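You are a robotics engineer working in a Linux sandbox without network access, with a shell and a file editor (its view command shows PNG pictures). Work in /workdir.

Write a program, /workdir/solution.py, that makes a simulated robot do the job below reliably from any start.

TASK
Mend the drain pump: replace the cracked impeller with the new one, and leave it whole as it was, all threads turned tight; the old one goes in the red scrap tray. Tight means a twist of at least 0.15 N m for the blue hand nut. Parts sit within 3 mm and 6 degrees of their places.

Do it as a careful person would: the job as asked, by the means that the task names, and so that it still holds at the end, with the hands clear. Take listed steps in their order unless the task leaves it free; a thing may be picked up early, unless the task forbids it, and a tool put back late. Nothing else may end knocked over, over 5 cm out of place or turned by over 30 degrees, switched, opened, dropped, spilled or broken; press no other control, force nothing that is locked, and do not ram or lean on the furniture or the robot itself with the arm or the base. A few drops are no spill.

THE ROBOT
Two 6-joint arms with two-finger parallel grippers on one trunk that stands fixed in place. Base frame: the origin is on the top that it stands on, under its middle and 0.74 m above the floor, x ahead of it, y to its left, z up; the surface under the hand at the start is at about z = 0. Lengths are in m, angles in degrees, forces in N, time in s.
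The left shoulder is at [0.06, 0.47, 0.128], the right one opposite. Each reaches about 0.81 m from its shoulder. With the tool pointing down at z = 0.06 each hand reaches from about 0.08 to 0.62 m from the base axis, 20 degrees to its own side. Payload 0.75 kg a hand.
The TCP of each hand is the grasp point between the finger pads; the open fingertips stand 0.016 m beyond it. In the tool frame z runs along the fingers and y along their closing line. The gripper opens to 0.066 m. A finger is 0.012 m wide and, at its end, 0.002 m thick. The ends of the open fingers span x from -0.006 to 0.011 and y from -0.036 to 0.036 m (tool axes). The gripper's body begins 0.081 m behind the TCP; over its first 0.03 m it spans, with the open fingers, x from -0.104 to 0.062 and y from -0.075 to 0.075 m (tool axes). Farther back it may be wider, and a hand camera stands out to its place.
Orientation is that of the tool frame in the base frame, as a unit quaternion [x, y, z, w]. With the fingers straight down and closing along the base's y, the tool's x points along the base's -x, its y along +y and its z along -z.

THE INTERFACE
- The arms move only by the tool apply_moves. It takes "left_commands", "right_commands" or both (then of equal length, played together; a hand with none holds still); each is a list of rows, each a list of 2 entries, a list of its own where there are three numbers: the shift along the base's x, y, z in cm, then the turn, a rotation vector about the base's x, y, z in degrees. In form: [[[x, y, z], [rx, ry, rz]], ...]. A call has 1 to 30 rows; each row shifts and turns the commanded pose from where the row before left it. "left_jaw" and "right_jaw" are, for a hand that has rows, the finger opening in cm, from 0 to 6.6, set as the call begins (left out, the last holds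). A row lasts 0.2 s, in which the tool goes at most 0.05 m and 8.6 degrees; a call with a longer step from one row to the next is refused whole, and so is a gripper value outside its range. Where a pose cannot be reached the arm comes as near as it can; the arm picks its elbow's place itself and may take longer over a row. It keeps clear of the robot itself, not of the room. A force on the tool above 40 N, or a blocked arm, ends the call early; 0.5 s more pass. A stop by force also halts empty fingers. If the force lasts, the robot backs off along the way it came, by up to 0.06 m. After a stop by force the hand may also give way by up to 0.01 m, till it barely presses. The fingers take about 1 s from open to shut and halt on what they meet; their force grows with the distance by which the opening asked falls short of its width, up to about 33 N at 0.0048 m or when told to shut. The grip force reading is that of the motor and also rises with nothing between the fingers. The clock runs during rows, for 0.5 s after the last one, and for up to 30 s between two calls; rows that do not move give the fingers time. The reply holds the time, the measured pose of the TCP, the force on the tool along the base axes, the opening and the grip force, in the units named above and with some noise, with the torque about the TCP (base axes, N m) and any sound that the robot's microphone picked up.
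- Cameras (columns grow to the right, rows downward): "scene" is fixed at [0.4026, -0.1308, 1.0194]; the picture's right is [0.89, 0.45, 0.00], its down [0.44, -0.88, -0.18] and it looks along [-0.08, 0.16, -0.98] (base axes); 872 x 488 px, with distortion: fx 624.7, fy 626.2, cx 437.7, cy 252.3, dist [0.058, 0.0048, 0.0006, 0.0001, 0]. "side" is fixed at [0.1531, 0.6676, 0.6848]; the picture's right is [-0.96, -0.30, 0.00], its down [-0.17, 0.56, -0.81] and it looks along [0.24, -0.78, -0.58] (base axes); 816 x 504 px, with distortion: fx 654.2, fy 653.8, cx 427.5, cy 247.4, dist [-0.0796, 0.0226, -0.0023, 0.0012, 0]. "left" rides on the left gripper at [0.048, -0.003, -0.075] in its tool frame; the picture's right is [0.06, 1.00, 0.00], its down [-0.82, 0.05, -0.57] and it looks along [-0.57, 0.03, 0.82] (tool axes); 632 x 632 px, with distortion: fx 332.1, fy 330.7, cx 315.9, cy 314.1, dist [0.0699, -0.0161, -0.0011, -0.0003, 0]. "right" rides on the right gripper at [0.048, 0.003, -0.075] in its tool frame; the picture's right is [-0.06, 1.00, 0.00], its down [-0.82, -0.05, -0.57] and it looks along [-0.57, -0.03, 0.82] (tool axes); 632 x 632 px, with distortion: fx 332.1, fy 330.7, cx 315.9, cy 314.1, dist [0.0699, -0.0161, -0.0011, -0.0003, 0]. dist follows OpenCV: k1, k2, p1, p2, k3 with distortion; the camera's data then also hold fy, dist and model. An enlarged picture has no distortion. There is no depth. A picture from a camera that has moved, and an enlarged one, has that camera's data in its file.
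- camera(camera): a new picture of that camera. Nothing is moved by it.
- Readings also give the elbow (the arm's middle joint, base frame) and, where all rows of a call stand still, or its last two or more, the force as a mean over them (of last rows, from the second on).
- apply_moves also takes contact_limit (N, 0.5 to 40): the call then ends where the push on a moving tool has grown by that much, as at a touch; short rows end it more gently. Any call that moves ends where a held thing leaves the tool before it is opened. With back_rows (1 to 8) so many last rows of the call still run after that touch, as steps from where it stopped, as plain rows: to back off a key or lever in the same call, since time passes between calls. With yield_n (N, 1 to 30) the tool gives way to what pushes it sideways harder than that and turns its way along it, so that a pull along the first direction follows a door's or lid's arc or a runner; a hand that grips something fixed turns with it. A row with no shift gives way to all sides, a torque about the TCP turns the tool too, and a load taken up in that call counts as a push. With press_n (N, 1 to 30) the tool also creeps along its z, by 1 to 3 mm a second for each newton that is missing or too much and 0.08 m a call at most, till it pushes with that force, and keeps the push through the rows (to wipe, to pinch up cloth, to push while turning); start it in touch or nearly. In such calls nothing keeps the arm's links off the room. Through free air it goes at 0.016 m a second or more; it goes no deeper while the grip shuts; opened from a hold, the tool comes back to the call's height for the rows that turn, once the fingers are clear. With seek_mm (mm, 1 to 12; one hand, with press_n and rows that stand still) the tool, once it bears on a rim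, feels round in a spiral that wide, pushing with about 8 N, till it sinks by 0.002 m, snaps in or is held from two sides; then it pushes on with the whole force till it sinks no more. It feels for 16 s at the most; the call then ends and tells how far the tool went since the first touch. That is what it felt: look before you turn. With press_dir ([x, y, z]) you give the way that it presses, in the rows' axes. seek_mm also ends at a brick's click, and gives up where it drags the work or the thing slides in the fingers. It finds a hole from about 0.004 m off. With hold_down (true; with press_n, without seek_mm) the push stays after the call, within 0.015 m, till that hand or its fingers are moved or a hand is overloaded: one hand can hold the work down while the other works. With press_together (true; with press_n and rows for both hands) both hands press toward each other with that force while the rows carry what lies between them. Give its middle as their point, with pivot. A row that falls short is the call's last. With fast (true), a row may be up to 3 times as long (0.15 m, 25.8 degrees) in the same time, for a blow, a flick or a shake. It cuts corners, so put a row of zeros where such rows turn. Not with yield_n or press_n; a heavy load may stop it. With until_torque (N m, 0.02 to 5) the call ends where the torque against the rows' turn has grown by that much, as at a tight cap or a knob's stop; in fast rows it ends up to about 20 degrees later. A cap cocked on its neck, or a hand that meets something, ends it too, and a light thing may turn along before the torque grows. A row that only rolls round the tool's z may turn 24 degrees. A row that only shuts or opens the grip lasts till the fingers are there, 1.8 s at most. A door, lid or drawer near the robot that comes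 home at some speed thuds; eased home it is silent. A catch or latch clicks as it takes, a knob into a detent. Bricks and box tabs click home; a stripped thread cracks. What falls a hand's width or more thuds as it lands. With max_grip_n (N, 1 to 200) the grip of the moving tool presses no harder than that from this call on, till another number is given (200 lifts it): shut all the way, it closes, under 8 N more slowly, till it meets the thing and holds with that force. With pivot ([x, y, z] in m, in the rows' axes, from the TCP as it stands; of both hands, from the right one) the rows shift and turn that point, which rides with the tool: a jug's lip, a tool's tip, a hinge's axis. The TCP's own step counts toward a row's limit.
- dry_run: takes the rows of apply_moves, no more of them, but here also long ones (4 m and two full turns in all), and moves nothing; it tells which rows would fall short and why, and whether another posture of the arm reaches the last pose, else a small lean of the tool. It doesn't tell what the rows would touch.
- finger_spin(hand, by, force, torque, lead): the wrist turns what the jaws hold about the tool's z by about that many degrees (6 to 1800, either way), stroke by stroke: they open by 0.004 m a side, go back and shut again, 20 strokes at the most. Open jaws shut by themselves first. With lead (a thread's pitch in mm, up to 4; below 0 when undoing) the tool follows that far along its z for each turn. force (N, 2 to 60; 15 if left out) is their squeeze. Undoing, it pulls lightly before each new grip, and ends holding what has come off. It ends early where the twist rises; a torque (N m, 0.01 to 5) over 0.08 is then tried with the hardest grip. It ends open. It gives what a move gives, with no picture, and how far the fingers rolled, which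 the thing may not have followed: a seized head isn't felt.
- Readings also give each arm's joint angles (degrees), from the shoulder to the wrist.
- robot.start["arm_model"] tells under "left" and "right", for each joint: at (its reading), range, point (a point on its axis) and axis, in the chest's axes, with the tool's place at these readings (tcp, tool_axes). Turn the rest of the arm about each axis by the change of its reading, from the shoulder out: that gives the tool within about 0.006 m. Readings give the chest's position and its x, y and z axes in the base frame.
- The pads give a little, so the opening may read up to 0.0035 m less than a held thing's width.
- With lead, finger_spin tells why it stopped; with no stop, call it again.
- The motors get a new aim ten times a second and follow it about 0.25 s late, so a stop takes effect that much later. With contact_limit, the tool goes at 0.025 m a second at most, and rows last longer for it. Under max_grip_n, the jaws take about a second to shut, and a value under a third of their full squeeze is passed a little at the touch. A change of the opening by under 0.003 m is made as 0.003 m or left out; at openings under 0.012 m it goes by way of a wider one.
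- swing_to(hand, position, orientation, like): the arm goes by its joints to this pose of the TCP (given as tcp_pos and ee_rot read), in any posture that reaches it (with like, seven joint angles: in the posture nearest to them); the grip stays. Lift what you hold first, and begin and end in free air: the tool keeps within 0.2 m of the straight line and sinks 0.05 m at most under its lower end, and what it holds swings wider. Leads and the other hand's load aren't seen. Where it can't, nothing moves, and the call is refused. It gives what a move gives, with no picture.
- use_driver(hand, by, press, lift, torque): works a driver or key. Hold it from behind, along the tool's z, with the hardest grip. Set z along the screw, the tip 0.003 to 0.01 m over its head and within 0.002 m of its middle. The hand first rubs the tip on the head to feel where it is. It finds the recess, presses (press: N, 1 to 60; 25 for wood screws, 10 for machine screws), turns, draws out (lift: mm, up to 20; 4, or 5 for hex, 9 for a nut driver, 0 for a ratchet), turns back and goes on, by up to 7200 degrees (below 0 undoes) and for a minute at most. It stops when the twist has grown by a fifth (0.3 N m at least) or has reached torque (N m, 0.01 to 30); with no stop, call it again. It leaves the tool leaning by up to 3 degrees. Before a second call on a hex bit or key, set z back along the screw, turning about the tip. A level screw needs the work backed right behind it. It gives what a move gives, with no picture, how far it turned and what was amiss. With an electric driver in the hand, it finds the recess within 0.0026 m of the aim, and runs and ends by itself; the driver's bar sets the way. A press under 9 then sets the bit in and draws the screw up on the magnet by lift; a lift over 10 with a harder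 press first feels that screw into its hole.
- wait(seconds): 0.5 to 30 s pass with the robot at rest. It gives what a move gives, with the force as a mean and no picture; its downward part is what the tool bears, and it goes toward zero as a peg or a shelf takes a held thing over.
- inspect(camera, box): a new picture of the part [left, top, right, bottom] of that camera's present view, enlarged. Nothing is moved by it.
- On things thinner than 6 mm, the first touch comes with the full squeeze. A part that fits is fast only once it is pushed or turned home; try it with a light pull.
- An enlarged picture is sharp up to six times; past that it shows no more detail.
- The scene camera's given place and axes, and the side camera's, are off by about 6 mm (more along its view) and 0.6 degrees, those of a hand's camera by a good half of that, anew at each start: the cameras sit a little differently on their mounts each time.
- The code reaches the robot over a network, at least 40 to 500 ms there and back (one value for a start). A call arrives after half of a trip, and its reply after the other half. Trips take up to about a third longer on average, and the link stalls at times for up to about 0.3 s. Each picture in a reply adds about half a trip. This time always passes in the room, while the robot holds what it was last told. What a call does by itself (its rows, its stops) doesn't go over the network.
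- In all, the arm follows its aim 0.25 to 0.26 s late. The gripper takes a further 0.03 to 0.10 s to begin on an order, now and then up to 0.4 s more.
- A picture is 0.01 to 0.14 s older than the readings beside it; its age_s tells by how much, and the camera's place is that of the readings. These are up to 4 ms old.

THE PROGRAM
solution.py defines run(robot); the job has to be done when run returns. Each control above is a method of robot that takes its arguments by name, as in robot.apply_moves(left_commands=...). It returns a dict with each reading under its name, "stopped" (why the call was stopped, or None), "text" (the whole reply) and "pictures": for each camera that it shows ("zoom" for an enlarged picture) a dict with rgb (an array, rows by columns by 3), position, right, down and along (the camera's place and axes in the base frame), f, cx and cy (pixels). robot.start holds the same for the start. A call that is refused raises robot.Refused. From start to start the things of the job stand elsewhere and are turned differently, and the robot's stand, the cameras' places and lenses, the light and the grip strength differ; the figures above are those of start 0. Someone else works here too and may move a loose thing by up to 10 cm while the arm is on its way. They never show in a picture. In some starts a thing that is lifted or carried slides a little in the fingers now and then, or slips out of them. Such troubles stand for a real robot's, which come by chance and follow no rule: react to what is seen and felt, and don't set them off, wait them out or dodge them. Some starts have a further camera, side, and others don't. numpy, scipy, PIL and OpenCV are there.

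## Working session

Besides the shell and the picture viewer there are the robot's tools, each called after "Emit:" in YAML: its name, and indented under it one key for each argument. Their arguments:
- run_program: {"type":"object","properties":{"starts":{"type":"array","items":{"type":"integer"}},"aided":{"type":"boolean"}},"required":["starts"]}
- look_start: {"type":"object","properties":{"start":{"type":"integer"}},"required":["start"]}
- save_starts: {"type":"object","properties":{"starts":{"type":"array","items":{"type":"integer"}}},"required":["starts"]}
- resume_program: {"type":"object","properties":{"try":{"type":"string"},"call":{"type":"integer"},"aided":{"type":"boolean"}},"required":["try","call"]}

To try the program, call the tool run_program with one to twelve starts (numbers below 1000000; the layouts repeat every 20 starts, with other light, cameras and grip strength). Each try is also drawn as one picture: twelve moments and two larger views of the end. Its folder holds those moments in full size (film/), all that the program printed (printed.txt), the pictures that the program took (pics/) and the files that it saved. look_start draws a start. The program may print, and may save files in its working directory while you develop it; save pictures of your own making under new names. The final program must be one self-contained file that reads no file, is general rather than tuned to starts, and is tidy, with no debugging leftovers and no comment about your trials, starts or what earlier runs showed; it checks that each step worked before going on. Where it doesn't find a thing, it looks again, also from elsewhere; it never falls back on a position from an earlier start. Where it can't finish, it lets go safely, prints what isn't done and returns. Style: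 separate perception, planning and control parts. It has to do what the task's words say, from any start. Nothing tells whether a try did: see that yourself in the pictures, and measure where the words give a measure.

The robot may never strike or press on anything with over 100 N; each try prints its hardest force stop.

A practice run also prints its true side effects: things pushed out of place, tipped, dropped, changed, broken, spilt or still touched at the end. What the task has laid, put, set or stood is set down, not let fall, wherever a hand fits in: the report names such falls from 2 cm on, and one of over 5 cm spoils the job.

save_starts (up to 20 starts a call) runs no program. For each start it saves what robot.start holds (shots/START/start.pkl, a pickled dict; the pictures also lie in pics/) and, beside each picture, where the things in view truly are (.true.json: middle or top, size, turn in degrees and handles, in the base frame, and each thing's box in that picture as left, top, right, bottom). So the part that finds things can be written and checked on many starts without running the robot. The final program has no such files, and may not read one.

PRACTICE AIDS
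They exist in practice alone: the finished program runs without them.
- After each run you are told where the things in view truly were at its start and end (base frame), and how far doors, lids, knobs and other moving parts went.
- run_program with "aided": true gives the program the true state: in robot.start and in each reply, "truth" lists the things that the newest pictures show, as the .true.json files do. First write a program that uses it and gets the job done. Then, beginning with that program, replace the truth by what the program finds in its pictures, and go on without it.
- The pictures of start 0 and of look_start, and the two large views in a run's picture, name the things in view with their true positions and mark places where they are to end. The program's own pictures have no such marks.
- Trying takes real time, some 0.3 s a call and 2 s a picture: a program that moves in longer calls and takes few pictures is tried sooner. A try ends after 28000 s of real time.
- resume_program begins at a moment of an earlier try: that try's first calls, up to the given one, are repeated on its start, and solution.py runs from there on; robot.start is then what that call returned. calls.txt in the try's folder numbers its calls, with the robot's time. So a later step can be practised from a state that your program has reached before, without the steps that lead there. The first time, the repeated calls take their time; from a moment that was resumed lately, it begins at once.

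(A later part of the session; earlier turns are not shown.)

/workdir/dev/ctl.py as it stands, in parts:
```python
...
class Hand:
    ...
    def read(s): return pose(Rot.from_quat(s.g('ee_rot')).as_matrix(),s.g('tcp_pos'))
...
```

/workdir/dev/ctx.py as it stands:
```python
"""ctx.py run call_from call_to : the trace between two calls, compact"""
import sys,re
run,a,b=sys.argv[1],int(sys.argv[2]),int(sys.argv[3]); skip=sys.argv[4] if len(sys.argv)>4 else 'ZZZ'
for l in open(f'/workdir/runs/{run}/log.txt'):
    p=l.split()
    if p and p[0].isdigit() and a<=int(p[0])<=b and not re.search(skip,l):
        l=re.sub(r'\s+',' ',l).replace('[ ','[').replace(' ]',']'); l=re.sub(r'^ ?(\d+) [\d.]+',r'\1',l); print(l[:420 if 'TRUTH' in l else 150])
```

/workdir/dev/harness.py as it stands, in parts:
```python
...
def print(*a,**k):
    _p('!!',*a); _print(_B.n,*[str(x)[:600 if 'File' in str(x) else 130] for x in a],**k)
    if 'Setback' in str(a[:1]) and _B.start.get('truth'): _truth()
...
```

```bash
cd /workdir; cat > dev/drops.py <<'E'
import glob,re,sys,ast
for r in sorted(glob.glob(f'/workdir/runs/{sys.argv[1]}_*')):
    L=open(r+'/log.txt').read().splitlines(); last=''
    for i,l in enumerate(L):
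        if 'DROP' in l: last=re.sub(r'\s+',' ',l.split('DROP')[1].split('lean')[0])
        if 'TRUTH' in l:
            T=ast.literal_eval(l.split('TRUTH ')[1]); odd=[(t[0][-5:],t[1],t[3]) for t in T if t[3]>3]
            why=L[i-1].split('Setback: ')[-1][:34]
            if 'injected' in why or 'left the' in L[i-1]: print(r[-2:],l.split()[0],last if 'injected' in why else 'REAL',odd)
E
python3 dev/drops.py 031
```

```text
52 220  cover [349.1 165.9 200.4]  [('cover', [366, 163, 26], 117)]
73 212  hand nut [229.3 70. 166.9]  []
80 106  hand nut [319.7 131. 185. ]  [('d nut', [140, 29, 13], 90)]
80 239  hand nut [327.5 -29.5 183.3]  [('d nut', [140, 29, 13], 90), ('d nut', [279, -64, 13], 90)]
80 284  cover [323.2 69.4 207.2]  [('cover', [82, 114, 26], 117), ('d nut', [140, 29, 13], 90), ('d nut', [279, -64, 13], 90)]
81 268  sieve [338.8 73.5 166.7]  []
81 318  cracked impeller [394.8 -74.9 185.4]  []
81 390  sieve [325.8 47.6 180. ]  [('sieve', [330, 53, 107], 9)]
81 482  cover [200.4 207.7 200.3]  []
81 555  hand nut [356.3 165.7 179.6]  [('d nut', [268, 297, 13], 90)]
82 106  hand nut [277.7 119. 161.5]  []
82 131 REAL []
82 261  hand nut [ 237.4 -100.7 191.7]  []
82 386  cracked impeller [306.4 -85.2 195.8]  []
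84 103  hand nut [283.5 127.7 188.3]  []
84 218  hand nut [144.4 -18.7 185.2]  [('d nut', [50, -101, 13], 90)]
84 303  sieve [333. 49.1 153.3]  [('d nut', [50, -101, 13], 90)]
84 444  sieve [387.5 237.9 123.6]  [('d nut', [50, -101, 13], 90)]
84 561  cover [195.8 160.5 203.6]  [('d nut', [50, -101, 13], 90)]
84 771  hand nut [163.4 -44.3 362.3]  [('d nut', [465, -59, 13], 90)]
86 104  hand nut [331.5 118.8 184.2]  [('d nut', [550, 3, 13], 90)]
86 268  sieve [ 319.1 -338.3 167.9]  [('d nut', [550, 3, 13], 90)]
86 311  cracked impeller [ 410.9 -106.9 187.7]  [('d nut', [550, 3, 13], 90)]
88 102  hand nut [240.3 188.2 182. ]  [('d nut', [288, 169, 13], 90)]
88 191 REAL [('d nut', [288, 169, 13], 90), ('d nut', [228, 328, 14], 78)]
88 343  new impeller [172.6 99.1 157.6]  [('d nut', [288, 169, 13], 90), ('d nut', [223, 326, 13], 90)]
91 296  cracked impeller [ 274.5 -239.7 171.7]  []
91 333  new impeller [199.5 112.4 160.1]  []
91 406  sieve [340.1 210.8 185.6]  []
91 469  cover [353.1 146.3 219.4]  [('cover', [401, 172, 25], 118)]
94 252  cover [327.3 271.9 223.3]  []
94 290  sieve [184.6 105.9 192.4]  []
94 361  cracked impeller [184. 102.8 157.3]  []
94 432  new impeller [156.2 -45.9 94.9]  []
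94 552 REAL []
97 102  hand nut [230.2 167. 159.6]  []
97 319  cover [278.2 135.3 217.8]  [('cover', [209, 214, 26], 117)]
98 99  hand nut [237. 147.4 186.2]  []
98 444  cover [457.2 264.8 196.2]  []
98 507  hand nut [321.1 161.5 176.7]  []
```

```bash
cd /workdir; for f in runs/02[5-7]*/log.txt runs/03[01]*/log.txt; do grep -B3 -H "STOP.*held thing left" $f | sed 's/runs\///; s/\/log.txt//; s/  */ /g' | cut -c1-130; done; grep -h -A4 "^ *\(12[6-9]\|13[01]\) " runs/031_start82/log.txt | sed 's/  */ /g' | cut -c1-330 | grep -v "> " | head -8
```

```text
027_start42- 167 236.5 step miss [ -1.2 -0.8 -11.4] z 134.5 F [ -2. -3.8 -29.8]
027_start42- 168 236.5 search#16 NUT 1 q=0.82 n=95 d [ 1.7 -0. 11.4] [-0.1 1.1 0. ] at [ 2.1 -0. 31. ]
027_start42- 168 236.5 > set_down right w=26.0
027_start42: 169 238.8 STOP stopped in row 3 (right hand): the held thing left the tool; the commanded pose is now the measured on
--
027_start42- 238 338.6 step miss [ 0.2 0.3 -1.6] z 132.8 F [-1.9 -3.9 -4.2]
027_start42- 239 339.4 step miss [ 9.8 3.7 -3.5] z 134.6 F [14. 19. -1.2]
027_start42- 240 340.2 step miss [ 7.8 2. -4.2] z 139.2 F [ 5.3 4.4 -3.6]
027_start42: 241 341.1 STOP stopped in row 1 (right hand): the held thing left the tool; the commanded pose is now the measured on
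027_start47- 39 61.5 step miss [ -2.4 1.8 -13.4] z 131.0 F [ 0.6 -0.2 -28.8]
027_start47- 40 61.5 search#10 NUT 1 q=0.84 n=98 d [ 1.5 -0.2 11.9] [1. 2.4 4.3] at [ 3.9 -0.2 30. ]
027_start47- 40 61.5 > set_down left w=26.1
027_start47: 41 64.3 STOP stopped in row 4 (left hand): the held thing left the tool; the commanded pose is now the measured one
027_start52- 428 686.4 search#64 COVER 1 q=0.13 n=411 d [-2.2 -1. 3.3] [-0.2 -5.6 0.8] at [-2.5 -1. 57.7]
027_start52- 428 686.4 search#65 COVER 1 q=0.18 n=444 d [23.7 -1.2 35.1] [-0.6 20.4 0.5] at [ 0.3 -1.2 75.1]
027_start52- 428 686.4 > insert left w=28.0
027_start52: 429 689.8 STOP stopped in row 1 (left hand): the held thing left the tool; the commanded pose is now the measured one
027_start58- 201 295.0 step miss [-0.1 0.5 -1.4] z 150.8 F [-3.5 7.2 -2.8]
027_start58- 202 295.0 search#16 NUT 1 q=0.86 n=107 d [ 1.2 -0. -3.1] [-0. 0.9 0. ] at [-0. -0. 22.7]
027_start58- 202 295.0 > set_down left w=25.6
027_start58: 204 300.7 STOP stopped in row 4 (left hand): the held thing left the tool; the commanded pose is now the measured one
031_start82- 125 212.1 > unscrew left w=42.6 hand nut
031_start82- 127 217.1 roll -220 [278.7 118.8 126.4] lean[-0.1 0.2] yaw141 F [ 1. -1.5 0.1] T [-0.01, 0.03, -0.02] w 42.6
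031_start82- 127 217.1 settle miss [-0.1 0.2 -1.5] [ 0.2 0.1 -0. ]
031_start82: 130 222.4 STOP stopped in row 7 (left hand): the held thing left the tool; the commanded pose is now the measured one
031_start88- 187 272.7 step miss [-0.8 -0.8 -1.8] z 147.6 F [-1.1 -0.7 -3.4]
031_start88- 188 272.7 search#21 NUT 1 q=0.90 n=109 d [ 0.5 -0.2 0.5] [ 0.3 -0.8 0. ] at [ 1. -0.2 23.6]
031_start88- 188 272.7 > set_down left w=25.8
031_start88: 190 279.7 STOP stopped in row 5 (left hand): the held thing left the tool; the commanded pose is now the measured one
031_start94- 546 633.2 search#100 COVER 1 q=0.87 n=421 d [ 0. 0.5 -0.2] [-0.8 0.4 0. ] at [330.2 281.6 -1.9]
031_start94- 548 635.2 settle miss [ 0.1 -0.2 -1.4] [-0.1 -0. 0. ]
031_start94- 548 635.2 > pick_up cover
031_start94: 551 638.6 STOP stopped in row 2 (left hand): the held thing left the tool; the commanded pose is now the measured one
 127 217.1 roll -220 [278.7 118.8 126.4] lean[-0.1 0.2] yaw141 F [ 1. -1.5 0.1] T [-0.01, 0.03, -0.02] w 42.6
 127 217.1 settle miss [-0.1 0.2 -1.5] [ 0.2 0.1 -0. ]
 130 222.4 STOP stopped in row 7 (left hand): the held thing left the tool; the commanded pose is now the measured one
 130 222.4 !! Setback: the left hand was held up (stopped in row 7 (left hand): the held thing left the tool; the commanded pose is now the measured one).
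 131 222.4 TRUTH [('impeller', [97, -111, 14], 160.0, 0), ('ff sieve', [280, 50, 103], -90.0, 0), ('mp cover', [280, 50, 121], -90.0, 0), ('hand nut', [280, 116, 119], -107.0, 0), ('hand nut', [280, -16, 113], -90.0, 0), ('rap tray', [280, -290, 18], -90.0, 0)]
 136 231.5 travel left [290. 470. 300.] lean[0. 0.] yaw0 miss [ 0.9 0.4 -2.4] bias [-0.6 -0.4 1.1 0.3 -0.2 -0.5]
```

```bash
cd /workdir; python3 dev/ctx.py 031_start84 771 870 'search#|step miss|> |settle|corr|travel' | cut -c1-250;  python3 dev/ctx.py 031_start84 790 835 'search#|> |settle|corr|TRUTH' | cut -c1-150; echo; python3 dev/ctx.py 031_start98 507 580 'search#|step miss|> |settle|corr|travel' | cut -c1-330
```

```text
771 TRUTH [('impeller', [330, 51, 92], -151.0, 0), ('ff sieve', [330, 49, 103], -86.0, 0), ('mp cover', [331, 49, 121], -90.0, 0), ('hand nut', [330, 116, 113], -17.0, 0), ('hand nut', [465, -59, 13], -75.0, 90), ('impeller', [258, -165, 18], -165.0,
783 plan ('right', '[460.5 -61.1 20.] lean[22. 6.1] yaw16', '->', '[134.2 0. 21.2] lean[24.2 -0.] yaw-0', True) 
814 plan ('left', '[136.4 0.3 18.8] lean[-0.2 -0.] yaw1', '->', '[137.6 0. 21.9] lean[0. -0.] yaw0', True) 
855 plan ('left', '[140.5 -1. 18.9] lean[-0.3 -0.] yaw1', '->', '[137.6 -0. 21.9] lean[-0. 0.] yaw0', True) 
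793 step miss [-0.2 -1.8 -3.2] z 62.7 F [-0.6 -1. -3.8] 
796 travel right [133.3 0.1 64.6] lean[24. 0.1] yaw0 miss [0.1 -0.4 0.5] bias [0. -1.4 0.1 -0.2 -0.1 0.5] 
798 step miss [-0.2 -1.4 -1.1] z 55.1 F [-0.5 1.8 1.4] 
799 step miss [-0.9 1.5 1.3] z 48.7 F [-0.3 2.4 2.9] 
800 step miss [-0.3 -1.2 -0.7] z 37.8 F [-0.5 1.9 1.9] 
801 step miss [0.5 0.3 1.3] z 30.9 F [-0.4 2.1 2.] 
802 step miss [0.1 0.2 1.] z 29.1 F [-0.1 -0.2 2.2] 
803 step miss [-0.1 -0.2 1.5] z 26.8 F [-1.4 1. 0.8] 
804 step miss [-0.3 -0.3 -0.5] z 22.0 F [0.5 -2.3 1.3] 
805 step miss [-0.9 -0.3 0.3] z 20.0 F [-2.4 4.3 11.1] 
810 travel right [290. -469.9 300.] lean[0. 0.] yaw0 miss [2. -0.5 -3.] bias [0. -0.7 0.1 -0. 0.1 0.3] 
813 travel right [116. 0. 110.] lean[0. 0.] yaw0 miss [-0.8 0.7 -0.] bias [0. -1.8 0.4 -0.1 -0.1 0.3] 
814 plan ('left', '[136.4 0.3 18.8] lean[-0.2 -0.] yaw1', '->', '[137.6 0. 21.9] lean[0. -0.] yaw0', True) 
816 travel right [290. -469.9 300.] lean[0. 0.] yaw0 miss [1.6 -1.6 -4.7] bias [0.1 -0.2 -0.8 -0.2 0.5 0.3] 
818 travel left [311.4 49.7 195.] lean[0. 0.] yaw0 miss [0.6 -0.7 -1.9] bias [-0.5 -1.5 -0.7 0. 0.2 -0.4] 
821 travel left [136.4 0.3 63.8] lean[-0.2 -0.] yaw1 miss [0.3 1.9 0.5] bias [0. -1.3 -0.2 -0.1 -0.1 0.] 
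833 step miss [0.1 0.4 -0.5] z 64.7 F [-0.2 0.1 -3.9] 

507 TRUTH [] 
545 plan None 
545 !! Setback: no hand can take the hand nut to its place. 
546 TRUTH [] 
579 plan None 
579 !! Setback: no hand can take the hand nut to its place. 
580 TRUTH [] 
```

```bash
cd /workdir && wc -l src/*.py && cat src/10_geometry.py src/20_shapes.py
```

```text
  103 src/10_geometry.py
  215 src/20_shapes.py
  191 src/30_perception.py
  105 src/32_finding.py
  205 src/34_parts.py
  226 src/40_planning.py
  228 src/50_control.py
  450 src/60_job.py
 1723 total
"""Mend the drain pump.

The two hand nuts, the cover and the sieve are taken off and set down, the cracked impeller goes
into the scrap tray, the new one goes on the shaft, and the pump is closed again.

Lengths are in millimetres and angles in degrees. A pose is a 4 x 4 matrix, in the robot's base
frame unless its name says otherwise.
"""
from copy import copy
from dataclasses import dataclass, replace
from functools import cached_property
from heapq import heapify, heappop, heappush
from itertools import accumulate, product
from typing import Callable

import cv2
import numpy as np
from scipy.spatial import ConvexHull
from scipy.spatial.transform import Rotation


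# ======================================================================================
# Geometry
# ======================================================================================

DOWN = np.diag([-1.0, 1.0, -1.0, 1.0])  # the tool with its fingers pointing down


def shift(x=0.0, y=0.0, z=0.0):
    pose = np.eye(4)
    pose[:3, 3] = x, y, z
    return pose


def turn(x=0.0, y=0.0, z=0.0):
    pose = np.eye(4)
    pose[:3, :3] = Rotation.from_rotvec([x, y, z], degrees=True).as_matrix()
    return pose


def turn_of(pose):
    """The rotation vector of a pose."""
    return Rotation.from_matrix(pose[:3, :3]).as_rotvec(degrees=True)


def from_axes(axes, position):
    pose = shift(*position)
    left, _, right = np.linalg.svd(np.transpose(axes))
    pose[:3, :3] = left @ right
    return pose


def inverse(pose):
    return np.linalg.inv(pose)


def transform(pose, points):
    return points @ pose[:3, :3].T + pose[:3, 3]


def placed(pose, position):
    """The same orientation at another position."""
    return shift(*(position - pose[:3, 3])) @ pose


def stepped(pose, move, rotation):
    """A pose turned about its own origin and shifted, both along the base's axes."""
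    return placed(turn(*rotation) @ pose, pose[:3, 3] + move)


def step_between(start, end):
    return end[:3, 3] - start[:3, 3], turn_of(end @ inverse(start))


def heading(pose):
    """How far a pose is turned about the vertical, leaving its tilt aside."""
    return np.degrees(np.arctan2(pose[1, 0] - pose[0, 1], pose[0, 0] + pose[1, 1]))


def tilt(pose):
    return np.degrees(np.arccos(np.clip(pose[2, 2], -1, 1)))


def levelled(pose):
    return shift(*pose[:3, 3]) @ turn(z=heading(pose))


def about(point, rotation):
    """A rotation about a point."""
    return shift(*point) @ rotation @ shift(*np.negative(point))


def wrap(angle, period=360):
    return (angle + period / 2) % period - period / 2


def apart(first, second):
    """The horizontal distance between two poses."""
    return np.linalg.norm(first[:2, 3] - second[:2, 3])


def unit(vectors):
    return vectors / (np.linalg.norm(vectors, axis=-1, keepdims=True) + 1e-12)
# ======================================================================================
# Shapes of the pump, its parts and the gripper
# ======================================================================================

NO_EDGES = np.zeros((0, 6))  # an edge sample is a point followed by the edge's direction there


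def ring(radius, z, x=0.0, y=0.0):
    angles = np.linspace(0, 2 * np.pi, int(16 + 3 * radius), endpoint=False)
    cos, sin, zero = np.cos(angles), np.sin(angles), 0 * angles
    return np.c_[x + radius * cos, y + radius * sin, z + zero, -sin, cos, zero]


def line(start, end, spacing=2.5):
    start, run = np.array(start, float), np.subtract(end, start)
    count = max(2, int(np.linalg.norm(run) / spacing))
    shares = (np.arange(count)[:, None] + 0.5) / count
    return np.c_[start + shares * run, np.tile(unit(run), (count, 1))]


def moved_edges(pose, edges):
    return np.c_[transform(pose, edges[:, :3]), edges[:, 3:] @ pose[:3, :3].T]


class Cylinder:
    """An upright cylinder or tube; `shows` names those of its edges that show in pictures."""

    def __init__(self, radius, bottom, top, x=0.0, y=0.0, bore=0.0, shows="top bottom side"):
        self.radius, self.bottom, self.top, self.bore = radius, bottom, top, bore
        self.middle, self.shows = np.array([x, y], float), shows.split()
        self.rings = {"top": ring(radius, top, x, y), "bottom": ring(radius, bottom, x, y),
                      "bore": ring(bore, top, x, y)}
        self.edges = np.vstack([NO_EDGES] + [self.rings.get(name, NO_EDGES) for name in self.shows])
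        self.corners = np.vstack([self.rings["top"], self.rings["bottom"]])[::3, :3]

    def silhouette(self, eye):
        """The edges that depend on where the eye is."""
        offset = eye[:2] - self.middle
        distance, edges = np.linalg.norm(offset), [NO_EDGES]
        if "outline" in self.shows:
            facing = (self.rings["top"][:, :2] - self.middle) @ offset > self.radius ** 2
            edges += [self.rings["bottom"][facing], self.rings["top"][~facing]]
        if "side" in self.shows and distance > 1.1 * self.radius:
            angles = np.arctan2(offset[1], offset[0]) + np.array([-1, 1]) * np.arccos(self.radius / distance)
            feet = self.middle + self.radius * np.c_[np.cos(angles), np.sin(angles)]
            edges += [line((*foot, self.bottom), (*foot, self.top)) for foot in feet]
        return np.vstack(edges)

    def distance(self, points):
        aside = np.linalg.norm(points[:, :2] - self.middle, axis=1) - self.radius
        return np.maximum(aside, np.maximum(points[:, 2] - self.top, self.bottom - points[:, 2]))

    def covers(self, points):
        radius = np.linalg.norm(points[:, :2] - self.middle, axis=1)
        in_wall = (radius < self.radius - 0.3) & ((radius > self.bore + 0.3) | (self.bore == 0))
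        return in_wall & (points[:, 2] > self.bottom - 0.1) & (points[:, 2] < self.top + 0.1)

    def hides(self, eye, points, growth):
        rays, offset = points - eye + 1e-9, eye[:2] - self.middle
        square, mixed = (rays[:, :2] ** 2).sum(1), rays[:, :2] @ offset

        def crossings(radius):
            root = np.sqrt(np.maximum(mixed ** 2 - square * (offset @ offset - radius ** 2), 0))
            return (-mixed - root) / square, (-mixed + root) / square

        levels = (np.array([[self.bottom - growth], [self.top + growth]]) - eye[2]) / rays[:, 2]
        enter, leave = crossings(self.radius + growth)
        enter, leave = np.maximum(enter, levels.min(0)).clip(0), np.minimum(leave, levels.max(0)).clip(None, 1)
        if not self.bore:
            return enter < leave
        into_bore, out_of_bore = crossings(self.bore - growth)
        return (enter < leave) & ((into_bore > enter) | (out_of_bore < leave))


class Hull:
    """A convex solid, given by its corners."""

    def __init__(self, corners, edges=NO_EDGES):
        self.corners, self.edges = np.array(corners, float), edges
        self.faces = np.unique(ConvexHull(self.corners).equations.round(6), axis=0)

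    def silhouette(self, eye):
        return NO_EDGES

    def distance(self, points):
        return (points @ self.faces[:, :3].T + self.faces[:, 3]).max(1)

    def covers(self, points):
        slack = np.where(np.abs(self.faces[:, 2]) > 0.9, 0.1, -0.3)
        return (points @ self.faces[:, :3].T + self.faces[:, 3] < slack).all(1)

    def hides(self, eye, points, growth):
        rates = (points - eye) @ self.faces[:, :3].T + 1e-9
        shares = (growth - self.faces[:, :3] @ eye - self.faces[:, 3]) / rates
        return np.where(rates < 0, shares, 0).max(1) < np.where(rates > 0, shares, 1).min(1).clip(None, 1)


def box(xs, ys, zs, shows="top bottom", angle=0.0):
    corners = [(xs[0], ys[0]), (xs[1], ys[0]), (xs[1], ys[1]), (xs[0], ys[1])]
    levels = [{"bottom": zs[0], "top": zs[1]}[name] for name in shows.split()]
    edges = [line((*corners[k - 1], z), (*corners[k], z)) for k in range(4) for z in levels]
    pose = turn(z=angle)
    return Hull(transform(pose, np.array(list(product(xs, ys, zs)), float)),
                moved_edges(pose, np.vstack([NO_EDGES] + edges)))


class Shape:
    """A rigid body made of solids, with further edges (`marks`) on its surface."""

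    def __init__(self, *solids, marks=NO_EDGES):
        self.solids = solids
        edges = np.vstack([NO_EDGES] + [solid.edges for solid in solids])
        for solid in solids:
            edges = edges[~solid.covers(edges[:, :3])]
        self.edges = np.vstack([edges, marks])
        self.corners = np.vstack([marks[:, :3]] + [solid.corners for solid in solids])

    def outline(self, eye):
        return np.vstack([self.edges] + [solid.silhouette(eye) for solid in self.solids])

    def distance(self, points):
        return min(solid.distance(points).min() for solid in self.solids)

    def hides(self, eye, points, growth):
        hidden = np.zeros(len(points), bool)
        for solid in self.solids:
            hidden |= solid.hides(eye, points, growth)
        return hidden


# The pump's frame lies on the table under the shaft, with the studs along y and the outlet along x.
# A part's frame lies in the middle of its underside.
STUD_Y = 66.0
SIDES = (1, -1)
PUMP = Shape(
    Cylinder(40, 88, 94, bore=36.5, shows="top bore side"),
    Cylinder(40, 72, 88, bore=31, shows="bottom bore side"),
    Cylinder(39, 72, 78, shows=""),
    Cylinder(3, 78, 97.1, shows="side"),
    Cylinder(1.85, 97.1, 98.3, shows="top"),
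    box((-40, 40), (-50, 50), (0, 5.5)),
    box((-11.6, 11.6), (-72.2, 72.2), (0, 5)),
    box((-21, 24), (-41, 41), (5, 52), shows=""),
    box((39, 72), (-23, -6), (72, 90), shows=""),
    *[solid for side in SIDES for solid in (
        box((-12, 12), (38.5 * side, 79 * side), (86.1, 92.7)),
        Cylinder(3, 92.7, 117.1, y=STUD_Y * side, shows="side"),
        Cylinder(1.95, 117.1, 118.3, y=STUD_Y * side, shows="top"),
        Cylinder(4.5, 5, 8.8, y=62 * side, shows="top"),
        Cylinder(11.5, 5, 46, x=-28, y=16 * side, shows="top"))])
COVER = Shape(
    Cylinder(40, 0, 6),
    box((-12, 12), (-79, 79), (0, 6)),
    Cylinder(24.3, 6, 36.3, shows="top side"),
    Cylinder(13.35, 36.3, 54.3, bore=10.85, shows="top bore side"),
    marks=np.vstack([ring(4.05, 6, y=STUD_Y * side) for side in SIDES]))
SIEVE = Shape(
    Cylinder(35.4, 0, 4.3, shows="outline"),
    Cylinder(16, 4.3, 26, shows=""),
    Cylinder(16.5, 26, 29.7, shows="top"))
IMPELLER = Shape(
    Cylinder(26.6, 0, 2.7, shows="outline"),
    Cylinder(7.5, 2.7, 26.5, shows="top side"),
    *[box((7, 25.8), (-1.33, 1.33), (2.7, 8.3), shows="top", angle=angle) for angle in range(30, 360, 60)])
NUT = Shape(
    Cylinder(7.5, 0, 10.6, shows="bottom side"),
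    Cylinder(13.93, 10.6, 25.7, shows="top bottom side"),
    marks=ring(3.24, 26.2))
IMPELLER_SEAT, SIEVE_SEAT, COVER_SEAT = shift(z=78), shift(z=88), shift(z=94)
NUT_SEATS = [shift(y=STUD_Y * side, z=100) for side in SIDES]
CLOSED_PUMP = [(PUMP, np.eye(4)), (COVER, COVER_SEAT), *[(NUT, seat) for seat in NUT_SEATS]]
TRAY = Shape(*[wall for side in SIDES for wall in (
    box((65 * side, 70 * side), (-60, 60), (0, 35)), box((-70, 70), (55 * side, 60 * side), (0, 35)))])
TRAY_FLOOR = 3.0
TRUNK = (Shape(Cylinder(60, 0, 60, shows=""), Cylinder(35, 60, 600, shows="")), shift(x=-30))
PEDESTAL = Shape(Cylinder(108, 0, 12, shows=""), Cylinder(65, 12, 260, shows=""))
FULL_OPENING = 66.0


def easel(width):
    """The leaflet's stand, with its front edge along y."""
    profile = [(-8, 0), (200, 0), (200, 275), (85, 275)]
    return Shape(Hull([(x, side * width / 2, z) for x, z in profile for side in SIDES]))


def fingers(opening):
    """Both fingers in the tool's frame, as what hides a part of the hand camera's view."""
    blade = [(8.7, 0, 15.6), (8.7, 2, 15.6), (-1.1, 0, 15.6), (-1.1, 2, 15.6),
             (20, 5.5, -40), (20, 26, -40), (-28, 7.5, -58), (-28, 30, -58), (20, 7.5, -58)]
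    root = [(x, y, z) for x, z in ((20, -40), (27, -46), (30, -54), (27, -64), (-20, -64), (-20, -50))
            for y in (7, 40)]
    return Shape(*[Hull([(x, side * (opening / 2 + y), z) for x, y, z in corners])
                   for side in SIDES for corners in (blade, root)])


def finger_edges(opening):
    """Those edges of the fingers that stand out against the table."""
    edges = [((8.7, -0.06, 15.6), (-1.1, -0.06, 15.6)), ((-1.1, -0.06, 15.6), (-16.3, 4.17, -25.7)),
             ((8.7, 1.92, 15.6), (15.9, 17.85, -20.7))]
    return Shape(marks=np.vstack([
        line(*[(x, side * (opening / 2 + y), z) for x, y, z in ends], spacing=1)[1:-1]
        for side in SIDES for ends in edges]))


def gripper_points(opening):
    """Points on the underside of the gripper, in the tool's frame, for keeping it clear of things."""
    finger_rings = [(-8, 11, 11, -4), (-17, 17, 19, -22), (-28, 30, 40, -46)]
    on_fingers = [(x, side * (opening / 2 + y), z) for back, front, width, z in finger_rings
                  for side, x, y in product(SIDES, np.linspace(back, front, 5), np.linspace(0, width, 4))]
    on_camera = product((35, 50, 65), (-15, 0, 15), (-60,))
    on_body = product(np.linspace(-104, 62, 13), np.linspace(-75, 75, 12), (-81,))
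    return np.array([*on_fingers, *on_camera, *on_body], float)


OPEN_GRIPPER = np.vstack([gripper_points(FULL_OPENING), fingers(FULL_OPENING).corners])
```

```bash
cd /workdir && cat src/40_planning.py
```

```text
# ======================================================================================
# Planning: postures, grasps and paths
# ======================================================================================

MOVING_JOINTS = [0, 1, 3, 4, 5, 6]  # the third of the seven readings belongs to no joint
ROLL_LIMIT = 162.0                  # how far the last joint is used, either way
STEEPEST = 58.0                     # how far the tool may lean
WAYS = [turn(z=angle) for angle in range(0, 360, 30)]


class Arm:
    """The kinematics of one arm."""

    def __init__(self, model, chest):
        self.start = np.array(model["at"])[MOVING_JOINTS]
        self.ranges = np.array(model["range"])[MOVING_JOINTS] + (6, -6)
        self.points = 1000 * (np.array(model["point"])[MOVING_JOINTS] + chest)
        self.axes = unit(np.array(model["axis"])[MOVING_JOINTS])
        self.tool = from_axes(model["tool_axes"], 1000 * np.add(model["tcp"], chest))
        self.shoulder, elbow, wrist = self.points[[1, 2, 4]]
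        self.reach = np.linalg.norm(elbow - self.shoulder) + np.linalg.norm(wrist - elbow) - 18
        self.wrist = transform(inverse(self.tool), wrist)
        self.roll_sign = np.sign(self.axes[5] @ self.tool[:3, 2])

    def links(self, joints):
        links = np.tile(np.eye(4), (6, 1, 1))
        links[:, :3, :3] = Rotation.from_rotvec(self.axes * (joints - self.start)[:, None], degrees=True).as_matrix()
        links[:, :3, 3] = self.points - np.einsum("nij,nj->ni", links[:, :3, :3], self.points)
        return np.array(list(accumulate(links, np.matmul)))

    def pose(self, joints):
        return self.links(joints)[-1] @ self.tool

    def solve(self, pose, joints):
        """The joint angles for a pose, starting from the given ones."""
        for _ in range(40):
            links = self.links(joints)
            reached = links[-1] @ self.tool
            miss = np.hstack(step_between(reached, pose))
            if np.abs(miss).max() < 1e-3:
                break
            axes = np.einsum("nij,nj->ni", links[:, :3, :3], self.axes)
            points = np.einsum("nij,nj->ni", links[:, :3, :3], self.points) + links[:, :3, 3]
            slopes = np.c_[np.radians(np.cross(axes, reached[:3, 3] - points)), axes]
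            step = np.linalg.solve(slopes @ slopes.T + 1e-3 * np.eye(6), slopes @ miss)
            joints = joints + step * min(1, 20 / np.abs(step).max())
        return joints

    def stretch(self, pose):
        return np.linalg.norm(transform(pose, self.wrist) - self.shoulder)

    def posture(self, pose):
        """The joint angles for a pose, or None if the arm can't take it up with ease."""
        if self.stretch(pose) > self.reach or np.linalg.norm(pose[:2, 3] - self.shoulder[:2]) < 130:
            return None
        joints = wrap(self.solve(pose, self.start))
        in_range = ((self.ranges[:, 0] < joints) & (joints < self.ranges[:, 1])).all()
        reached = np.abs(self.pose(joints) - pose).max() < 0.1
        return joints if in_range and reached and joints[4] > 12 else None

    def drawn_in(self, pose, slack=0.0):
        """The pose, drawn toward the shoulder as far as the arm's length asks."""
        outward = transform(pose, self.wrist) - self.shoulder
        excess = np.linalg.norm(outward[:2]) - np.sqrt(max((self.reach - slack) ** 2 - outward[2] ** 2, 0))
        return shift(*-unit(outward[:2]) * max(0, excess)) @ pose

    def raised(self, joints, height):
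        """The posture with the tool lifted to a height."""
        pose = self.pose(joints)
        return self.solve(self.drawn_in(shift(z=max(0, height - pose[2, 3])) @ pose), joints)

    def sweep(self, postures, stride=30.0):
        """Evenly spaced postures along straight moves of the joints."""
        path = []
        for start, end in zip(postures, postures[1:]):
            length = np.linalg.norm(self.pose(end)[:3, 3] - self.pose(start)[:3, 3])
            count = int(max(1, np.ceil(length / stride), np.ceil(np.abs(end - start).max() / 7)))
            path += [start + (end - start) * (k + 1) / count for k in range(count)]
        return path


@dataclass
class Plan:
    """How a part gets from where it is to its goal, or to a stopover from which it is taken anew."""
    hand: object
    hold: np.ndarray  # the tool's pose in the part's frame
    goal: np.ndarray
    is_stopover: bool = False


def hold_on(part, angle, lean):
    """The tool's pose in a part's frame, leaning about the line along which the fingers close."""
    dip = max(8, *-transform(turn(y=lean), np.array([[-8.7, 0, -8]]))[:, 2])  # of the fingertips under the pads
    return turn(z=angle) @ shift(z=part.grip_height - 16 + dip) @ turn(y=lean) @ shift(z=8) @ DOWN


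def holds_on(part):
    """The ways to take a part as it lies, with the fingers closing along a level line."""
    if tilt(part.pose) < 10:
        leans = (0,) if part.thread and part.fitted else range(-40, 41, 8)
        return [hold_on(part, angle - heading(part.pose), lean) for lean, angle in product(leans, range(0, 360, 15))]
    upward = np.degrees(np.arctan2(part.pose[2, 1], part.pose[2, 0]))
    angles = upward + np.arange(0, 360, 30 if tilt(part.pose) > 170 else 180)
    holds = [hold_on(part, angle, lean) for angle, lean in product(angles, range(-175, 181, 5))]
    points = np.vstack([gripper_points(part.opening), fingers(part.opening).corners])
    return [hold for hold in holds
            if tilt(part.pose @ hold @ DOWN) < STEEPEST and part.shape.distance(transform(hold, points)) > 1]


def headroom(part, pose):
    """How far a part is lifted straight up from a pose: clear of the pump, or of the things on the table."""
    return max(part.mouth + 8 - pose[2, 3], 10.0) if pose[2, 3] > 60 else 45.0


def awkwardness(arm, tool):
    strain = np.interp(arm.reach - arm.stretch(tool), (0, 30, 70), (18, 4, 0))
    return strain + np.interp(tilt(tool @ DOWN), (0, 32, 90), (0, 8, 40)) + 0.04 * abs(heading(tool @ DOWN))


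def lookout(bench, arm, place, height):
    """A pose from which the hand's camera sees a place, or None."""
    outward = np.degrees(np.arctan2(*(place[:2, 3] - arm.shoulder[:2])[::-1]))
    for rise, angle in product((0, 40, 80), (0, outward, outward + 45, outward - 45)):
        tool = arm.drawn_in(shift(*place[:2, 3], height + rise) @ turn(z=angle) @ shift(x=-20) @ DOWN, slack=10)
        sees = apart(tool, place) < 90 or angle == outward
        if sees and arm.posture(tool) is not None and bench.clearance(transform(tool, OPEN_GRIPPER)) > 25:
            return tool
    return None


def hardship(bench, hand, part, pose, hold):
    """What speaks against lifting a part from a pose, or lowering it there; infinite where that can't be done."""
    poses = [shift(z=headroom(part, pose)) @ pose, pose]
    points = np.vstack([transform(pose @ hold, gripper_points(part.opening)) for pose in poses])
    if (any(hand.arm.posture(pose @ hold) is None for pose in poses) or bench.clearance(points, but=part) < 6
            or transform(pose @ hold, fingers(part.opening).corners)[:, 2].min() < 1.5):
        return np.inf
    if pose[2, 3] < 60:
        return 0.0
    views = [hand.preview(pose @ hold, part.grip_width).behind((part.shape, pose)) for pose in poses]
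    in_sight = min(len(visible_edges(view, bench.pump_bodies(but=part), bench.pump)) for view in views)
    return 0.1 * max(0, 200 - in_sight) if in_sight > 1.5 * FEW_SAMPLES else np.inf


def transfers(bench, hands, part, goals):
    """The ways to take a part to a goal, the easiest first. `goals` lists those for an arm and a hold."""
    plans, queue, hardships = [], [], {}
    for hand, hold in product(hands, holds_on(part)):
        if hand.arm.stretch(part.pose @ hold) < hand.arm.reach:
            cost = awkwardness(hand.arm, part.pose @ hold)
            for rank, goal in enumerate(goals(hand.arm, hold)):
                if hand.arm.stretch(goal @ hold) < hand.arm.reach and tilt(goal @ hold @ DOWN) < STEEPEST:
                    queue.append((cost + awkwardness(hand.arm, goal @ hold) + 0.01 * rank, len(plans), 0))
                    plans.append(Plan(hand, hold, goal))
    heapify(queue)
    while queue:
        cost, index, ends_judged = heappop(queue)
        plan = plans[index]
        if ends_judged == 2:
            yield plan
            continue
        pose = (part.pose, plan.goal)[ends_judged]
        key = plan.hand.side, (np.round(pose @ plan.hold, 2) + 0).tobytes()
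        if key not in hardships:
            hardships[key] = hardship(bench, plan.hand, part, pose, plan.hold)
        if hardships[key] < np.inf:
            heappush(queue, (cost + hardships[key], index, ends_judged + 1))


def stopovers(part, spots, hold):
    """The poses in which a held part can be left at the spots, with the fingers closing along a level line."""
    spin = turn(z=np.degrees(np.arctan2(hold[0, 1], hold[1, 1])))
    angles = sorted({wrap(side * angle) for side in SIDES for angle in (*part.tilts, part.rights)}, key=abs)
    poses = [part.on_table(turn(y=angle) @ spin) for angle in angles
             if tilt(turn(y=angle) @ spin @ hold @ DOWN) < STEEPEST]
    return [spot @ way @ pose for pose, spot, way in product(poses, spots, WAYS)]


def plan_transfer(bench, hands, part, goals):
    """The easiest way to a goal; else that to a stopover from which a goal can be reached, or at least to any."""
    for plan in transfers(bench, hands, part, goals):
        return plan
    arms, first_legs = [hand.arm for hand in hands], {}
    spots = [spot for some in (arms, arms[:1], arms[1:]) for spot in free_spots(bench, some, part, 0)[:1]]
    for plan in transfers(bench, hands, part, lambda arm, hold: stopovers(part, spots, hold)):
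        key = (np.round(plan.goal[:3, 2:], 1) + 0).tobytes()
        if key not in first_legs:
            first_legs[key] = replace(plan, is_stopover=True)
            if any(transfers(bench, hands, replace(part, pose=plan.goal, fitted=False), goals)):
                return first_legs[key]
    return next(iter(first_legs.values()), None)


def place_to_leave(bench, hand):
    """The easiest pose in which a hand can leave its load on the table, upright if that can be done; or None."""
    part, hold = hand.load, inverse(hand.held)
    poses = stopovers(part, free_spots(bench, [hand.arm], part, 0)[::3], hold)
    poses.sort(key=lambda pose: tilt(pose) + awkwardness(hand.arm, pose @ hold))
    return next((pose for pose in poses if hardship(bench, hand, part, pose, hold) < np.inf), None)


def free_spots(bench, arms, part, angle, count=8):
    """Places on the bare table to stand a part, handy for the arms but away from other things, the best first."""
    upright = turn(z=angle)
    footprint = transform(upright, part.shape.corners[::2])
    usable = (mean_within(bench.bare, np.abs(footprint[:, :2]).max() + 15) > 0.98) & (GRID[..., 0] > 80)
    for arm in arms:
        distances = np.linalg.norm(GRID[..., :2] - arm.shoulder[:2], axis=2)
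        usable &= (distances > 270) & (distances < 400 + 70 * len(arms))
    spots, bodies = [], [(shape, inverse(pose)) for shape, pose in bench.bodies(but=part)]
    for place in GRID[::10, ::10][usable[::10, ::10]]:
        gap = min(shape.distance(transform(into_shape, footprint + place)) for shape, into_shape in bodies)
        if gap > 25:
            cost = abs(apart(shift(*place), bench.pump) - 200) + 8 * max(0, 60 - gap)
            spots.append((cost, shift(*place) @ upright))
    return [spot for _, spot in sorted(spots, key=lambda spot: spot[0])[:count]]


def plan_path(bench, arm, start, end, points, load=None):
    """The lowest path to a posture over the end, on which the points, given in the tool's frame, stay clear."""
    for height in range(100, 380, 20):
        over_start, over_end = arm.raised(start, height), arm.raised(end, height)
        crossing = [over_start, *arm.sweep([over_start, over_end], stride=15)]
        if bench.clearance(np.vstack([transform(arm.pose(joints), points) for joints in crossing]), load) > 20:
            break
    return arm.sweep([start, over_start, over_end])
```

```bash
cd /workdir && cat src/50_control.py
```

```text
# ======================================================================================
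# Control: one hand
# ======================================================================================

PLAY = np.array([0.12, 1.1, 0.33, 0.08, 0.18, 0.12])  # how far each joint trails its aim through friction
SAG = np.array([0.0, -0.8, -0.3, 0.0, 0.0, 0.0])      # about how far above each joint its aim has to lie
NEAR_VIEW, WIDE_VIEW = (0.1, 0.03, 0.9, 0.83), (0, 0, 1, 1)


class Setback(Exception):
    """A step has not worked, and may be tried again."""


class Link:
    """The robot, with the latest of its readings."""

    def __init__(self, robot):
        self.robot, self.start, self.reply = robot, robot.start, robot.start

    def order(self, control, **arguments):
        try:
            self.reply = getattr(self.robot, control)(**arguments)
        except self.robot.Refused as refusal:
            raise Setback(f"a move was refused ({refusal})") from refusal
        return self.reply

    def look(self, camera, window=WIDE_VIEW):
        size = np.shape(self.start["pictures"][camera]["rgb"])[1::-1]
        box = np.round(np.multiply(window, size * 2)).astype(int).tolist()
        return View(self.robot.inspect(camera=camera, box=box)["pictures"]["zoom"])


class Hand:
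    """Moves one arm to true poses, making up for its play, its sag and the error of its readings."""

    def __init__(self, link, side):
        self.link, self.side = link, side
        self.arm = Arm(link.start["arm_model"][side], np.array(link.start["chest position"]))
        self.aim, self.bias = self.read_pose, SAG  # the commanded pose, and what each joint's aim needs on top
        self.adrift = True                         # whether the commanded pose is known only roughly
        self.offset, self.lean_error, self.roll_error = np.zeros(3), np.eye(4), np.eye(4)
        self.given_eye = self.eye = inverse(self.read_pose) @ View(link.start["pictures"][side]).camera
        self.first_view = link.look(side, NEAR_VIEW)
        self.load = self.held = None               # the part in the fingers, and its pose in the tool's frame
        self.resting_pose = shift(self.arm.shoulder[0] + 230, self.arm.shoulder[1], 300) @ DOWN
        self.resting = self.aligned = False

    # ---- readings

    def reading(self, name):
        return np.array(self.link.reply[f"{self.side}_{name}"])

    @property
    def read_pose(self):
        return from_axes(Rotation.from_quat(self.reading("ee_rot")).as_matrix().T, 1000 * self.reading("tcp_pos"))

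    @property
    def joints(self):
        return self.arm.solve(self.read_pose, self.reading("joint angles")[MOVING_JOINTS])

    @property
    def opening(self):
        return 1000 * float(self.reading("gripper_width"))

    def grips(self, part):
        return abs(self.opening - part.grip_width + 1) < 3.5

    @property
    def pose(self):
        return self.true_pose(self.read_pose)

    def true_pose(self, read):
        return placed(self.lean_error @ read @ self.roll_error, read[:3, 3] + self.offset)

    def as_read(self, true):
        return placed(inverse(self.lean_error) @ true @ inverse(self.roll_error), true[:3, 3] - self.offset)

    # ---- the camera

    def look(self, window=NEAR_VIEW):
        view = self.link.look(self.side, window)
        return self.attach(view, self.true_pose(view.camera @ inverse(self.given_eye)))

    def attach(self, view, tool, opening=None):
        view.tool, view.camera, view.screens = tool, tool @ self.eye, [(fingers(opening or self.opening), tool)]
        return view

    def preview(self, tool, opening):
        """A view with the camera's place and bounds as they would be at a pose."""
        return self.attach(copy(self.first_view), tool, opening)

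    def correct(self, view, true):
        """Takes in that the tool truly stood at this pose when the view was taken."""
        read = self.as_read(view.tool)
        self.roll_error = turn(z=heading(inverse(read) @ true))
        self.lean_error = placed(true @ inverse(read @ self.roll_error), np.zeros(3))
        self.offset, self.aligned = true[:3, 3] - read[:3, 3], True
        self.attach(view, true)

    # ---- moves

    def send(self, aims, opening=None, turn_limit=8.4, **options):
        """Takes the commanded pose through the aims, in rows that are short enough."""
        if opening is not None:
            options[f"{self.side}_jaw"] = min(opening, FULL_OPENING) / 10
        rows, ends = [], [self.aim]
        for aim in aims:
            move, rotation = step_between(ends[-1], aim)
            count = int(max(1, np.ceil(np.linalg.norm(move) / 48), np.ceil(np.linalg.norm(rotation) / turn_limit)))
            for left in range(count, 0, -1):
                move, rotation = step_between(ends[-1], aim)
                move, rotation = np.round(move / left, 1), np.round(rotation / left, 2)
                rows.append([(move / 10).round(2).tolist(), rotation.tolist()])
                ends.append(stepped(ends[-1], move, rotation))
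        for first in range(0, len(rows), 30):
            reply = self.link.order("apply_moves", **{f"{self.side}_commands": rows[first:first + 30]}, **options)
            self.aim = ends[min(first + 30, len(rows))]
            if reply["stopped"] or "out of reach" in reply["text"]:
                self.aim, self.adrift = self.read_pose, True
                if "until_torque" in options and "torque grew" in (reply["stopped"] or ""):
                    return
                raise Setback(f"the {self.side} hand was held up ({reply['stopped'] or 'out of reach'})")

    def lag(self):
        """How far each joint trails its aim, the bias apart."""
        joints = self.joints
        return self.arm.solve(self.aim, joints) - joints - self.bias

    def follow(self, path, learning=0.5, **options):
        """Moves through postures. Each joint's aim leads it by its play, in the way that it goes."""
        start = posture = self.joints
        lead, way, aims = np.clip(self.lag(), -0.6 * PLAY, 0.6 * PLAY), np.zeros(6), []
        for joints in path:
            moves = np.abs(joints - posture) > (0.05, 0.07, 0.1, 0.1, 0.1, 0.1)
            way = np.where(moves, np.sign(joints - posture), way)
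            lead, posture = np.where(moves, way * PLAY, lead), np.where(moves, joints, posture)
            aims.append(self.arm.pose(posture + lead + self.bias))
        self.send(aims, **options)
        lag, has_moved = self.lag(), (way != 0) & (np.abs(self.joints - start) > 0.1)
        friction = np.where(has_moved, way * PLAY, np.clip(lag, -0.7 * PLAY, 0.7 * PLAY))
        self.bias = np.clip(self.bias + learning * (lag - friction), SAG - 2.5, SAG + 2.5)

    def move(self, target, stride=25.0, **options):
        """Moves the tool along a straight line."""
        start, path = self.read_pose, [self.joints]
        move, rotation = step_between(start, self.as_read(target))
        count = int(max(1, np.ceil(np.linalg.norm(move) / stride), np.ceil(np.linalg.norm(rotation) / 6)))
        for share in np.linspace(0, 1, count + 1)[1:]:
            path.append(self.arm.solve(stepped(start, share * move, share * rotation), path[-1]))
        self.follow(path[1:], **options)

    def settle(self, target, aside=0.6):
        """Moves to a pose, and corrects until the readings agree. Returns the distance that remains."""
        for _ in range(6):
            move, rotation = step_between(self.pose, target)
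            if np.linalg.norm(move[:2]) < aside and abs(move[2]) < 1.5 and np.linalg.norm(rotation) < 0.8:
                break
            self.move(target)
        return np.linalg.norm(step_between(self.pose, target)[0])

    def travel(self, bench, target):
        """Goes to a pose over everything that stands in the way."""
        end = self.arm.posture(self.as_read(target))
        if end is None:
            end = wrap(self.arm.solve(self.as_read(target), self.arm.start))
        points = [gripper_points(self.opening), fingers(self.opening).corners]
        if self.load:
            points += [transform(self.held, np.vstack([self.load.shape.corners, self.load.shape.edges[::4, :3]]))]
        self.resting = False
        self.follow(plan_path(bench, self.arm, self.joints, end, np.vstack(points), self.load), learning=1)
        self.follow(self.arm.sweep([self.joints, end]))

    def rest(self, bench):
        """Goes out of the way. There, in free air, a commanded pose that is adrift is set anew."""
        if not self.resting:
            self.travel(bench, self.resting_pose)
            self.resting = True
        if self.adrift:
            aim = self.as_read(self.resting_pose)
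            reply = self.link.order("swing_to", hand=self.side, position=(aim[:3, 3] / 1000).tolist(),
                                    orientation=Rotation.from_matrix(aim[:3, :3]).as_quat().tolist(),
                                    like=self.reading("joint angles").tolist())
            self.aim, self.bias, self.adrift = aim, SAG, bool(reply["stopped"])

    def lift(self, height, **options):
        self.move(shift(z=height) @ self.pose, **options)

    def creep(self, target, step, force, lag=8.0):
        """Goes up or down the target's plumb line in steps. Tells whether something held it back before the target."""
        start = self.pose[2, 3] - target[2, 3]
        for height in np.linspace(start, 0, int(np.ceil(abs(start) / step)) + 1)[1:]:
            self.move(shift(z=height) @ target, learning=0)
            resistance = np.sign(start) * np.array([self.reading("contact_force")[2],
                                                    self.pose[2, 3] - target[2, 3] - height])
            if (resistance > (force, lag)).any():
                return True
        return False

    def relax(self, **options):
        """Stops pushing against what the hand touches, and against the joints' friction, through which they creep."""
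        self.send([self.arm.pose(self.joints + self.bias)], **options)

    def set_jaws(self, opening, **options):
        self.send([self.aim], opening=opening, **options)

    def grip(self, part):
        self.set_jaws(0)
        self.relax()
        if not self.grips(part):
            part.lose()
            raise Setback(f"the fingers didn't close on the {part.name}")

    def let_go(self):
        self.relax()
        part, self.load = self.load, None
        part.pose = self.pose @ self.held
        self.set_jaws(part.opening)

    @property
    def twist(self):
        """The last joint's angle, counted anticlockwise as seen from behind the hand."""
        return -self.arm.roll_sign * self.joints[5]

    def roll(self, angle, rise=0.0, rate=23.0, **options):
        """Turns the tool about its own axis, anticlockwise as seen from behind it."""
        shares = np.linspace(0, 1, int(abs(angle) / rate) + 2)[1:]
        aims = [shift(z=rise * share) @ self.aim @ turn(z=-angle * share) for share in shares]
        self.send(aims, turn_limit=23.5, **options)
```

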